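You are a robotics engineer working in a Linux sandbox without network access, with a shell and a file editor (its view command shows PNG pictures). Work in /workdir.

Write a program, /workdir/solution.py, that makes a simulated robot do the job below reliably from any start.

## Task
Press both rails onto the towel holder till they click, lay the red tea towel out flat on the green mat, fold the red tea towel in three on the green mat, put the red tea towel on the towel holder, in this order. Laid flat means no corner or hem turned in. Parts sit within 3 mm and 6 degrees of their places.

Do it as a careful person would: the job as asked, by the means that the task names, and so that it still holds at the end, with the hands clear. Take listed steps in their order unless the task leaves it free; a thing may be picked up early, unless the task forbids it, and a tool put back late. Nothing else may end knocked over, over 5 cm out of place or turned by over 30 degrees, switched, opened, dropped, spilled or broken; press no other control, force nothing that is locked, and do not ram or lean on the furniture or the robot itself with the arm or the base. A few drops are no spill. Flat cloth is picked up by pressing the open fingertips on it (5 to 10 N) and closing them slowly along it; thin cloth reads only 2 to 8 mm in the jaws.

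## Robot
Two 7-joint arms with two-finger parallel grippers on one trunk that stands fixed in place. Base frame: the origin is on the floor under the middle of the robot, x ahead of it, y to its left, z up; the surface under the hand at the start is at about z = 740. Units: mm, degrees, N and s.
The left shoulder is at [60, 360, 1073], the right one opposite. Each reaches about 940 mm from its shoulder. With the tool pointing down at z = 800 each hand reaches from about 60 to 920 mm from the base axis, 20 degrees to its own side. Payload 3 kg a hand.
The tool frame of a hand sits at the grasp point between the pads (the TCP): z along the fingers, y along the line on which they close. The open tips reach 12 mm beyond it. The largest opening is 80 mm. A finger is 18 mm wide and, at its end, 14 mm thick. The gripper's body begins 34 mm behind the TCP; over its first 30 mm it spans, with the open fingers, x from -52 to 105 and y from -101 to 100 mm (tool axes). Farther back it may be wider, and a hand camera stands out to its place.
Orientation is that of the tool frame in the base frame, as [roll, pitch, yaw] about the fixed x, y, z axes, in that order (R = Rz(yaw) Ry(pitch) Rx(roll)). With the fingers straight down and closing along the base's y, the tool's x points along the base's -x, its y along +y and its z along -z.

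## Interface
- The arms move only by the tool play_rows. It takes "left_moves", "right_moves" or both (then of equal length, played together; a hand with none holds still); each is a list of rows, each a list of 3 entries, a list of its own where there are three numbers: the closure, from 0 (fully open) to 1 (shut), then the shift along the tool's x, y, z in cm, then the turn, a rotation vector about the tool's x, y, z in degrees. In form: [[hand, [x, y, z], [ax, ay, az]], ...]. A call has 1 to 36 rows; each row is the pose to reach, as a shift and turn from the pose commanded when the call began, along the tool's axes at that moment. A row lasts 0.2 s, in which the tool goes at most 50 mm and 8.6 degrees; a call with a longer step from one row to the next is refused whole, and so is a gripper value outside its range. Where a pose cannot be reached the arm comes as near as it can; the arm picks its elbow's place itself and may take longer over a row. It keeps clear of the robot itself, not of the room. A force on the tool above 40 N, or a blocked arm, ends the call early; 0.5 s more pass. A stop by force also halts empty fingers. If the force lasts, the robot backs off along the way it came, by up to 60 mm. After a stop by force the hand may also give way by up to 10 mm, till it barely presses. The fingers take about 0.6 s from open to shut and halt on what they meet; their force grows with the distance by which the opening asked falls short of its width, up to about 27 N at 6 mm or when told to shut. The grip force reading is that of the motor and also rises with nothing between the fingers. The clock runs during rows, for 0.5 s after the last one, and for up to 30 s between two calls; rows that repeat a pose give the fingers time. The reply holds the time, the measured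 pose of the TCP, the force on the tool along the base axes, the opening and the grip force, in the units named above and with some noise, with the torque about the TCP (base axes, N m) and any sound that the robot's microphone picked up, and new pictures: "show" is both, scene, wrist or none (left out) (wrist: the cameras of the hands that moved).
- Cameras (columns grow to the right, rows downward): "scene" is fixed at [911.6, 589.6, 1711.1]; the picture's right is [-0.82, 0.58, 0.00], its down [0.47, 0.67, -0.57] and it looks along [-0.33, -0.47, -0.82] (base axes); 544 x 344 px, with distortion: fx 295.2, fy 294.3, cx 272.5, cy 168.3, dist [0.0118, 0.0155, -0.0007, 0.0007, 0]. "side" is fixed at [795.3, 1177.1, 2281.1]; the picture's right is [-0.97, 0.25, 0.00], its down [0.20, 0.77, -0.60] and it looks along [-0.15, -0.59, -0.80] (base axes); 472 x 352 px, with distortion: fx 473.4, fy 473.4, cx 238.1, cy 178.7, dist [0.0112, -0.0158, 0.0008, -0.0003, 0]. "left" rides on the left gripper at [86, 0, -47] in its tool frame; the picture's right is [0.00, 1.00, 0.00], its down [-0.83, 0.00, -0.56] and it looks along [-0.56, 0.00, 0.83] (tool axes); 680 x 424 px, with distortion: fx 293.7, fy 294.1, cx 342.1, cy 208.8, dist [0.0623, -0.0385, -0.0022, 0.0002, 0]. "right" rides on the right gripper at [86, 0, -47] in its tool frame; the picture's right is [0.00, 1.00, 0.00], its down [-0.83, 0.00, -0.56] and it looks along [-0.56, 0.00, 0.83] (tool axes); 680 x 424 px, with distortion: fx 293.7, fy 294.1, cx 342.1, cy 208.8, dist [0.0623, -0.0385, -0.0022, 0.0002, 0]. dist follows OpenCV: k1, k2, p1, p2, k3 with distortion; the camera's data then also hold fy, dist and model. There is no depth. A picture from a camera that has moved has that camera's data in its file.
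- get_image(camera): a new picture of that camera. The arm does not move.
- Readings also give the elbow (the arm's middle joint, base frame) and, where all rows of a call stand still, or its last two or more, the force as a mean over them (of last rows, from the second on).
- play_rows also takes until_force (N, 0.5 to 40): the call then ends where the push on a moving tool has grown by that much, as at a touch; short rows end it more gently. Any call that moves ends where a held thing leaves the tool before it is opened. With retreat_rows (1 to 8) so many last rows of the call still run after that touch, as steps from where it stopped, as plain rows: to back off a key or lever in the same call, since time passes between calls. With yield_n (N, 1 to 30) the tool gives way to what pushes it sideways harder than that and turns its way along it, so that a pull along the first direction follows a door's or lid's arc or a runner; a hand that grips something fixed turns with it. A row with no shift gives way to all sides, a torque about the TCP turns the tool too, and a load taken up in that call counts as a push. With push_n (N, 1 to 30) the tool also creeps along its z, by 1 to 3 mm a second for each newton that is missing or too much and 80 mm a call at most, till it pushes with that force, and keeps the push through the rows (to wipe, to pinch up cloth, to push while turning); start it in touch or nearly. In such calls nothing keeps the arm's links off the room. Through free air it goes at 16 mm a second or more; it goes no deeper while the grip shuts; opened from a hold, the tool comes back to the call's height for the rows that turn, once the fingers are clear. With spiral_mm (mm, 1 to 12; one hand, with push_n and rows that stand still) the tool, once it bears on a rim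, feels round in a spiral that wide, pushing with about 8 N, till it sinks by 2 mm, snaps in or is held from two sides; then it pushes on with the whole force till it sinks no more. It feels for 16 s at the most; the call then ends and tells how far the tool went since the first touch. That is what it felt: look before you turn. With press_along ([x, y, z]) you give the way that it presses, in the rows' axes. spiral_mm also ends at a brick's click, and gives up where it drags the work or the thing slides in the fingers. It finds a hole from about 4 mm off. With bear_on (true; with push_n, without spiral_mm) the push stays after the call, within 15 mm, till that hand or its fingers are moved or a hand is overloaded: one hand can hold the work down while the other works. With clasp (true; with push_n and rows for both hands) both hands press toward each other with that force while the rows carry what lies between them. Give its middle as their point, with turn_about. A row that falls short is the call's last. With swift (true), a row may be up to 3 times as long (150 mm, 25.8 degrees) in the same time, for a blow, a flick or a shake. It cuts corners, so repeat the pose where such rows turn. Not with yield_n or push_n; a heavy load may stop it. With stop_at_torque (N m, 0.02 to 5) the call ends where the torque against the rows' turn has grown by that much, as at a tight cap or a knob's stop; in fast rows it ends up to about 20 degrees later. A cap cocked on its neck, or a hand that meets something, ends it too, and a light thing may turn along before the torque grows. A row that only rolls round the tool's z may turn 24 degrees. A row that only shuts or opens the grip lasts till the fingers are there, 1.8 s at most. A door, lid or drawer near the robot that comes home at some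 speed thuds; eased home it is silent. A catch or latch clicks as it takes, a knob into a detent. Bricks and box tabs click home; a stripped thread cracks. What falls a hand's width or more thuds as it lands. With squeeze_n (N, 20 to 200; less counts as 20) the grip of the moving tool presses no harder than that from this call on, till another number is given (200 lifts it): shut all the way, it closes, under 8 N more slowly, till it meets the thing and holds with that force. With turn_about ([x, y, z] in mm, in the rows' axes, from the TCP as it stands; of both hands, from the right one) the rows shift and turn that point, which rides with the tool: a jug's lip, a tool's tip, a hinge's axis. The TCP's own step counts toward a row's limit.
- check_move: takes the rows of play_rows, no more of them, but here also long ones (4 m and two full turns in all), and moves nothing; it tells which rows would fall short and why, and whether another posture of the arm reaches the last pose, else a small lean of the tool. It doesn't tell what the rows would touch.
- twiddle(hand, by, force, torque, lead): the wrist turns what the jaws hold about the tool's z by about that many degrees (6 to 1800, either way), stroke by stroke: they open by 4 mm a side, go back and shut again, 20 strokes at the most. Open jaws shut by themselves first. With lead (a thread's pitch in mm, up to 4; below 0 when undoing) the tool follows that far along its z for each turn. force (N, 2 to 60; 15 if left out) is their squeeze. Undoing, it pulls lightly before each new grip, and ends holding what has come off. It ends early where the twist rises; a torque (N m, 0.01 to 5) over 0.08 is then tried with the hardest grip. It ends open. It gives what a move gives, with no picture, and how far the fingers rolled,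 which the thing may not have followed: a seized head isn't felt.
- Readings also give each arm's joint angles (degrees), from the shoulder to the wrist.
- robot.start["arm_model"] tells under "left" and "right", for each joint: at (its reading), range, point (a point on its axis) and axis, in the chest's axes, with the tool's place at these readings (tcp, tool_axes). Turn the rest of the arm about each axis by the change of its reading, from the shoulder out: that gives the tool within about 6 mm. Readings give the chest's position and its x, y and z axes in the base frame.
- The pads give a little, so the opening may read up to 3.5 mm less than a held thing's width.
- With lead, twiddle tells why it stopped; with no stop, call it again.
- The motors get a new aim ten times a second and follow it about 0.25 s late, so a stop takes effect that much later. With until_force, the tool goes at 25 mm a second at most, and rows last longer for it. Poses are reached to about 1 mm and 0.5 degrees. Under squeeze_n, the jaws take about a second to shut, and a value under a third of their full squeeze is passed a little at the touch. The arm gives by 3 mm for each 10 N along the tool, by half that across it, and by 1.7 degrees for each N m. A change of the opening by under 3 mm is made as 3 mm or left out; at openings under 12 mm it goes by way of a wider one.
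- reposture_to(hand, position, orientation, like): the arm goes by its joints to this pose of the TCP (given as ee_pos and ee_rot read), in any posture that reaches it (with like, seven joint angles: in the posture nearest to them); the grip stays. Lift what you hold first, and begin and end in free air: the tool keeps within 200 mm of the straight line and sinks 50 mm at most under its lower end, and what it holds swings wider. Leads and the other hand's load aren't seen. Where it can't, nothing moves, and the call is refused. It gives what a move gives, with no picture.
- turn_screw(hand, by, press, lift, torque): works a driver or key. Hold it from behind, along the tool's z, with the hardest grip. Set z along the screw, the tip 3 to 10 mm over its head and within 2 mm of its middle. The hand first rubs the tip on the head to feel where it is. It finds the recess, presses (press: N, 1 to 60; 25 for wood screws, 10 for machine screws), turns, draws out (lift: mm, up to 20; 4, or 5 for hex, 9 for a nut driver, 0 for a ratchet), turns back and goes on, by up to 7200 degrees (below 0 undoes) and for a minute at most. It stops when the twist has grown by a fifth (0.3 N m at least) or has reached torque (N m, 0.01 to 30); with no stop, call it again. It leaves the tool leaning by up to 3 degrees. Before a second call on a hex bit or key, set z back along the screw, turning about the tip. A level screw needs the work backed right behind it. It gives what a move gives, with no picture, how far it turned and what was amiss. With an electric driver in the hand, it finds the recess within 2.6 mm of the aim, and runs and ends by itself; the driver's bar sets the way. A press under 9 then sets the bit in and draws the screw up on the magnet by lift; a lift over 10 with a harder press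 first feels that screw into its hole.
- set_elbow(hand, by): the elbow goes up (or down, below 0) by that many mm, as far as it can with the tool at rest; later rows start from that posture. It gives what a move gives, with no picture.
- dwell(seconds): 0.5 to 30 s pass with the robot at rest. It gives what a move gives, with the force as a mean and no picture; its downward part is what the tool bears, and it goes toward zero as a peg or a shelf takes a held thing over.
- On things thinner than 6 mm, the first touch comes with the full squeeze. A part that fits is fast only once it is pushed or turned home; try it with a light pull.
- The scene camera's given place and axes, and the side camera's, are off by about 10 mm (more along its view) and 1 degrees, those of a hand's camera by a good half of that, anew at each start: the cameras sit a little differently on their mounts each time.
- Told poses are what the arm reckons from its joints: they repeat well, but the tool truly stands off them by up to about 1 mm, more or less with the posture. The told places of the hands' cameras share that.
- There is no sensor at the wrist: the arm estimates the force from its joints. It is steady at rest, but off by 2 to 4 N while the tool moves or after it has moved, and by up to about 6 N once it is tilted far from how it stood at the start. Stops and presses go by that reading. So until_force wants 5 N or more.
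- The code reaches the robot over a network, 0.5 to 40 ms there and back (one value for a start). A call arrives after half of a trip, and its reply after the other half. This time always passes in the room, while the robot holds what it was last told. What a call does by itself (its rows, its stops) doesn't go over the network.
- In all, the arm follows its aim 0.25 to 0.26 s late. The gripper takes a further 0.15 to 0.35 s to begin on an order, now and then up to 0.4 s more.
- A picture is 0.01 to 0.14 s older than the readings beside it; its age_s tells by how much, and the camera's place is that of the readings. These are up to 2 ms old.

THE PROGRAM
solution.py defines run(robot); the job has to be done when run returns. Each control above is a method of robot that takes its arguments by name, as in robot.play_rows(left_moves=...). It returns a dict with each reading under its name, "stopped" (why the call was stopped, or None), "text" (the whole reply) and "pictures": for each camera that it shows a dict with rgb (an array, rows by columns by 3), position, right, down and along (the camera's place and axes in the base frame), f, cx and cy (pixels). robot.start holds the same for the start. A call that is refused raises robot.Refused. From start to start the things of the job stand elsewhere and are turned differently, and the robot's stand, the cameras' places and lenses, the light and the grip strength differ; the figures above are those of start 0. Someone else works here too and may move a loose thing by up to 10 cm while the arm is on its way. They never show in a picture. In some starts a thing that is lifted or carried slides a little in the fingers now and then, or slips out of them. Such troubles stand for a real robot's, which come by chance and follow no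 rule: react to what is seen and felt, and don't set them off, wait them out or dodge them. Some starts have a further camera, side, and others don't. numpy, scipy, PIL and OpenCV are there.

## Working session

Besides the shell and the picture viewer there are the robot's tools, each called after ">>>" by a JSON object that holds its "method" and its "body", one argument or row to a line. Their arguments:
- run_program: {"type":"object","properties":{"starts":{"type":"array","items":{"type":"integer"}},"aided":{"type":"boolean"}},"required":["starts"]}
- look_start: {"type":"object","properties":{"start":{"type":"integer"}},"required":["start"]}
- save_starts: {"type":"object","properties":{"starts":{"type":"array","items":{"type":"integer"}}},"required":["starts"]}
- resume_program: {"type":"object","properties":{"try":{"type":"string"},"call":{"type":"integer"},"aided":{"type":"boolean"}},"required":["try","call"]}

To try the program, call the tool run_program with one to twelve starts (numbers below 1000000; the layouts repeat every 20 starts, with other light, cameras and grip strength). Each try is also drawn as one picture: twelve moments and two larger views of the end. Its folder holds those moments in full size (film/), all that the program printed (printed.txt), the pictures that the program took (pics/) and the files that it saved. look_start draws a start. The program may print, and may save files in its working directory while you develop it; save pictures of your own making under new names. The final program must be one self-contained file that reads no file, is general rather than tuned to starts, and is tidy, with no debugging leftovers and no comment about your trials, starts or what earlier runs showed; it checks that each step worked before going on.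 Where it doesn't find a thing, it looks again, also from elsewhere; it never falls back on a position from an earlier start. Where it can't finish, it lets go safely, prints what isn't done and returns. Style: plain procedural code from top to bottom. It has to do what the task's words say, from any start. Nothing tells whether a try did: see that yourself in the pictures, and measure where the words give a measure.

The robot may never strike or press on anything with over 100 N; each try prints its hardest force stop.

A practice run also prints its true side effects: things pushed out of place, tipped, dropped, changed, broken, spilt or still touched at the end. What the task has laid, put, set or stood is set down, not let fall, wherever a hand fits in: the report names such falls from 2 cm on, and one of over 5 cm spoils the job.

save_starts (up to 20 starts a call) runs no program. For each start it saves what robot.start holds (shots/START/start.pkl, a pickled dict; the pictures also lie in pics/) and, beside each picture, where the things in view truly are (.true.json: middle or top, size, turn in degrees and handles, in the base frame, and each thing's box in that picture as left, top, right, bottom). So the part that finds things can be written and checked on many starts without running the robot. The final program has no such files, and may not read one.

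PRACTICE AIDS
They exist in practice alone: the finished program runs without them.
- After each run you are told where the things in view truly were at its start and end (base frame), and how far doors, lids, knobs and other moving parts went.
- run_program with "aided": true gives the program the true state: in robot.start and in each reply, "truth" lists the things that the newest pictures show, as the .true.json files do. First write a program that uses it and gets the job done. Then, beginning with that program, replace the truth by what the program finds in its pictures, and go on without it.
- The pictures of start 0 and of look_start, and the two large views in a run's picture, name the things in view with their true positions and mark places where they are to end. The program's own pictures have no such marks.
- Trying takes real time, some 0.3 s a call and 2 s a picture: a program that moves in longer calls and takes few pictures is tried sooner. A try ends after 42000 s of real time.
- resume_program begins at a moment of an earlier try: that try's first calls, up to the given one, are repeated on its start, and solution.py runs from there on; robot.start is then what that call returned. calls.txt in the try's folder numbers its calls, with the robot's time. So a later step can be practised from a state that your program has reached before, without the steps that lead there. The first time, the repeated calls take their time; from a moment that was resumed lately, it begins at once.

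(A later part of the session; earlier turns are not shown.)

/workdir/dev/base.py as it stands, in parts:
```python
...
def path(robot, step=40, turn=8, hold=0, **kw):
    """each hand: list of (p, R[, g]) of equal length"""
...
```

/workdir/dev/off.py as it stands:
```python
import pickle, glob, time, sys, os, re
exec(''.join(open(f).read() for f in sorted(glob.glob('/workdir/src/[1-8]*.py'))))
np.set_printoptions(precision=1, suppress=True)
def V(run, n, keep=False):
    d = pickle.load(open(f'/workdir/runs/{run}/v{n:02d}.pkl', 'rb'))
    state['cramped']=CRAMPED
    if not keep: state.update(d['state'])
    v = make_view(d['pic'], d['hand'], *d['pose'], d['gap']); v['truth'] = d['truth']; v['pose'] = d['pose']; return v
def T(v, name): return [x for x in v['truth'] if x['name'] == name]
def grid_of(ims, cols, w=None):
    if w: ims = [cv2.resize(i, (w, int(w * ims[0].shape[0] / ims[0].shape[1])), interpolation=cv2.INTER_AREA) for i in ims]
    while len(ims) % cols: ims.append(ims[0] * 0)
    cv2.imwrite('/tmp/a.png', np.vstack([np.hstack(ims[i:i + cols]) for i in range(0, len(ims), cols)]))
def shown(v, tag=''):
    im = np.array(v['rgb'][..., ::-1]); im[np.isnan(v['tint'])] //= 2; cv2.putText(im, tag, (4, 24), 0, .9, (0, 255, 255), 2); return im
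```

```bash
cd /workdir; cat > /tmp/sc.py <<'E'
import glob,re,ast,numpy as np
for f in sorted(glob.glob('runs/04[5-9]*/log.txt')+glob.glob('runs/05[0-5]*/log.txt')):
    L=open(f,errors='ignore').read().splitlines(); C=None
    for i,l in enumerate(L):
        m=re.search(r'photo v\d+ \w+ call \d+ .*?(\[\[.*\]\])',l)
        if m: C=np.array(ast.literal_eval(m.group(1)),float)
        m=re.search(r'> scoop \((\[.*?\]) (\[.*?\]) (\S+)\)',l)
        if m and C is not None:
            g=np.array(ast.literal_eval(m.group(1))); yaw=float(m.group(3)); o=np.array(ast.literal_eval(m.group(2)))
            u=np.array([-np.sin(np.radians(yaw)),np.cos(np.radians(yaw))]); u*=np.sign(u@o)
            P=[x for x in L[i:i+14] if 'push_n' in x][0]; E=[x for x in L[i:i+20] if '< scoop' in x][0]
            p=np.array(ast.literal_eval(re.search(r' r (\[.*?\])',P).group(1)))
            d=(C[:,:2]-g)@u; k=np.argsort(-d)[:2]; k=k[np.argsort(C[k,2])]
            print(f.split('/')[1],'dir %+d'%np.sign(u[1]),'bottom %.0f top %.0f'%tuple(d[k]),'z',C[k,2],'tcp shift %.1f z %.1f'%((p[:2]-g)@u,p[2]),re.search(r' w(\S+)',P).group(1),'->',E.split()[-1])
E
python3 /tmp/sc.py
```

```text
045_start42 dir +1 bottom 37 top 40 z [742. 743.] tcp shift 2.2 z 754.2 4.6 -> 4.6
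045_start49 dir -1 bottom 39 top 34 z [741. 743.] tcp shift -1.3 z 755.0 3.0 -> 3.0
045_start49 dir -1 bottom 38 top 38 z [741. 743.] tcp shift -1.8 z 756.4 11.5 -> 4.1
045_start58 dir +1 bottom 34 top 28 z [743. 747.] tcp shift 2.1 z 754.7 7.1 -> 6.1
050_start65 dir -1 bottom 28 top 31 z [741. 743.] tcp shift -0.1 z 754.5 4.6 -> 4.6
050_start71 dir +1 bottom 34 top 33 z [741. 744.] tcp shift 0.6 z 754.2 5.2 -> 5.2
050_start75 dir -1 bottom 35 top 30 z [741. 745.] tcp shift -0.4 z 754.4 5.2 -> 5.2
050_start76 dir -1 bottom 30 top 30 z [741. 742.] tcp shift -1.1 z 754.3 5.0 -> 4.7
054_start81 dir +1 bottom 35 top 39 z [741. 746.] tcp shift 0.8 z 754.4 6.1 -> 6.1
054_start82 dir +1 bottom 34 top 30 z [743. 745.] tcp shift 0.8 z 755.0 5.3 -> 4.7
054_start89 dir -1 bottom 38 top 29 z [741. 752.] tcp shift -1.1 z 754.8 7.6 -> 7.0
054_start89 dir -1 bottom 54 top 46 z [741. 748.] tcp shift -1.0 z 754.8 7.6 -> 6.2
054_start93 dir +1 bottom 38 top 23 z [742. 751.] tcp shift 0.2 z 754.6 6.6 -> 6.2
055_start101 dir -1 bottom 29 top 38 z [741. 746.] tcp shift -0.7 z 754.5 6.5 -> 4.9
055_start103 dir -1 bottom 29 top 37 z [741. 744.] tcp shift -0.6 z 755.2 7.8 -> 6.5
055_start104 dir -1 bottom 23 top 29 z [741. 745.] tcp shift -1.4 z 754.1 7.3 -> 7.2
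055_start104 dir -1 bottom 54 top 44 z [741. 741.] tcp shift -0.8 z 754.6 7.0 -> 6.9
055_start105 dir +1 bottom 23 top 40 z [741. 745.] tcp shift 1.5 z 755.0 4.8 -> 4.4
055_start107 dir +1 bottom 34 top 30 z [741. 742.] tcp shift 1.3 z 754.9 4.8 -> 4.6
055_start111 dir +1 bottom 32 top 34 z [741. 755.] tcp shift 1.8 z 754.7 6.9 -> 4.7
055_start112 dir +1 bottom 39 top 16 z [741. 755.] tcp shift 1.3 z 754.2 4.0 -> 4.0
055_start116 dir -1 bottom 32 top 31 z [741. 745.] tcp shift -0.2 z 754.7 6.0 -> 5.4
055_start117 dir +1 bottom 34 top 36 z [741. 744.] tcp shift 1.1 z 753.9 4.8 -> 4.8
055_start118 dir +1 bottom 33 top 37 z [741. 746.] tcp shift 1.6 z 755.0 18.8 -> 4.0
```

```bash
cd /workdir; timeout 200 python3 dev/pics.py 056:129 0 64 8 3.3
```

```text
56
```

View /tmp/a.png

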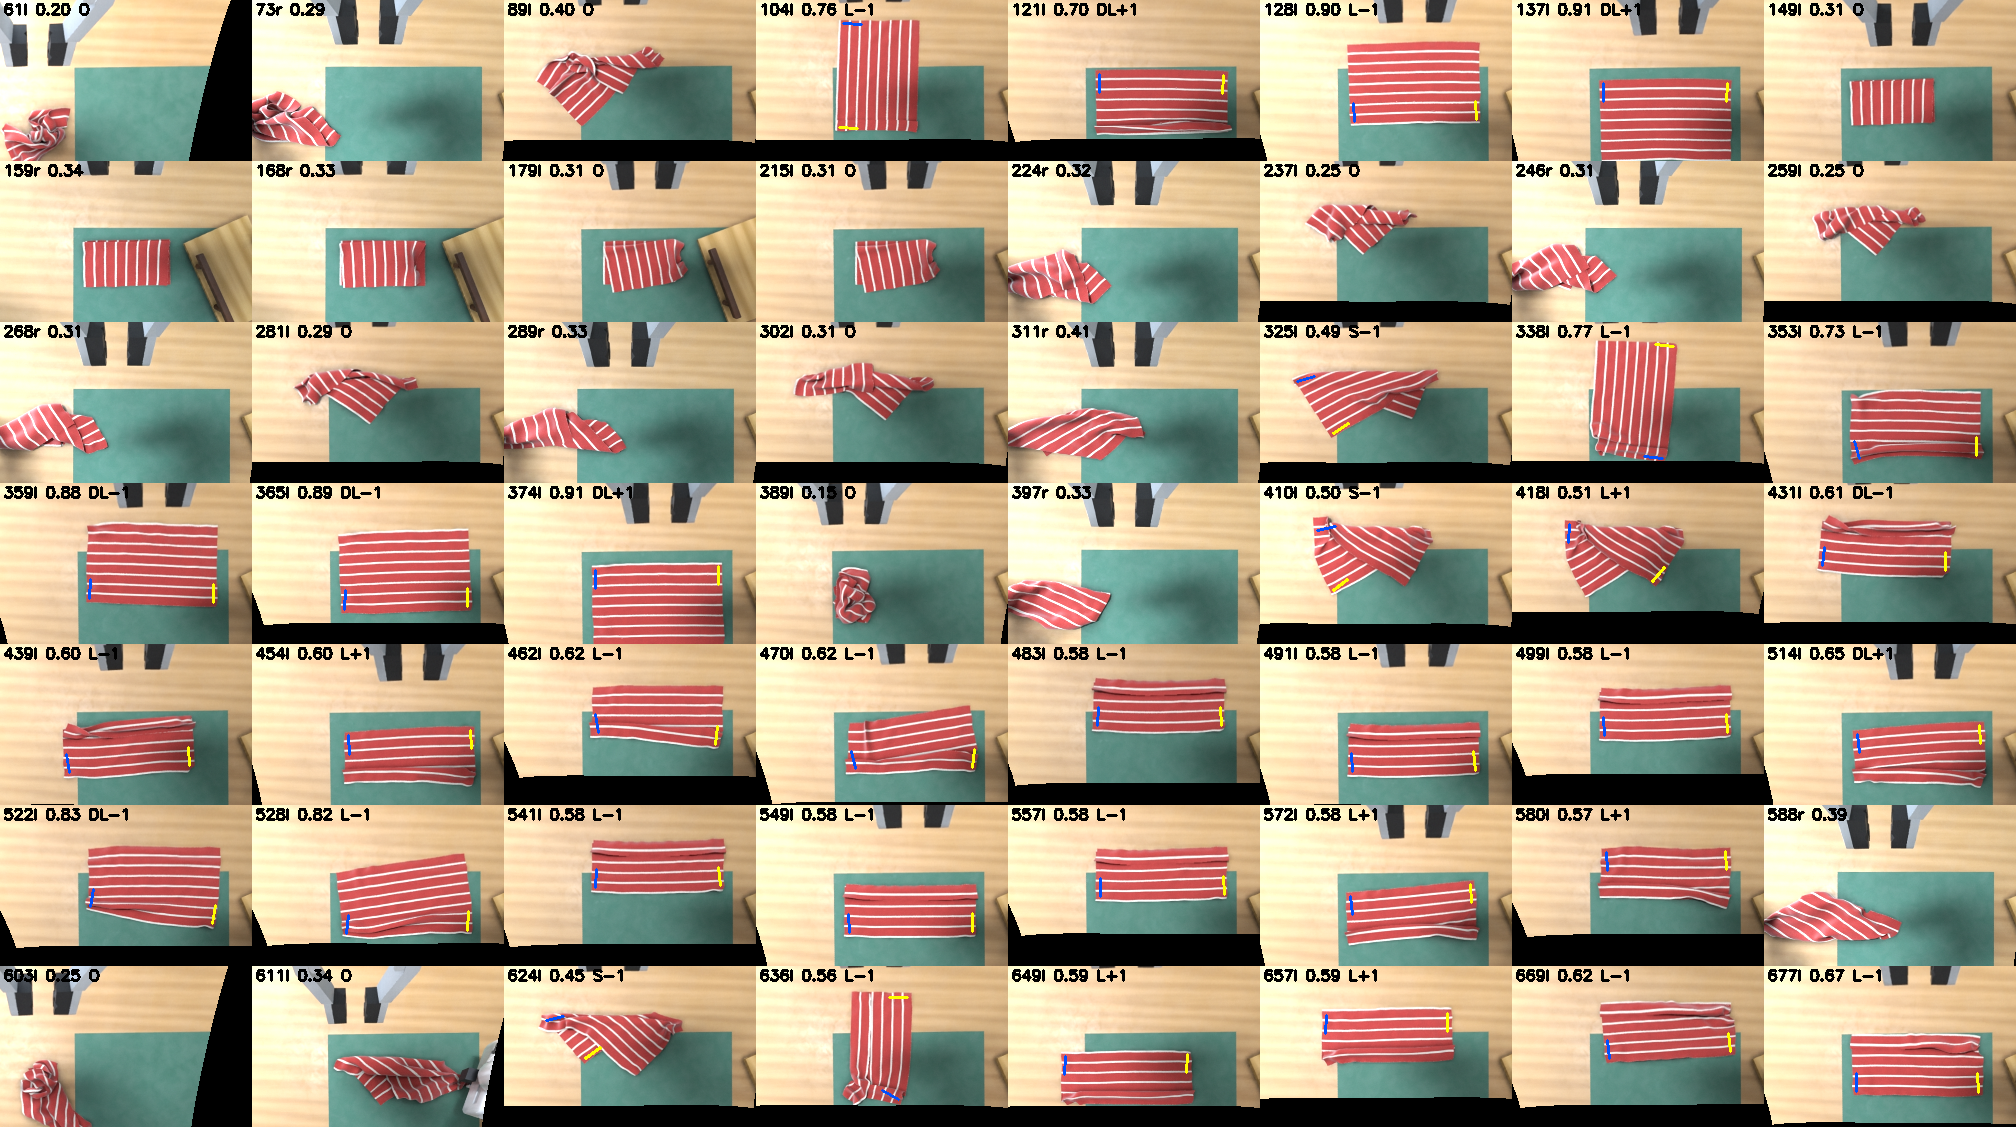

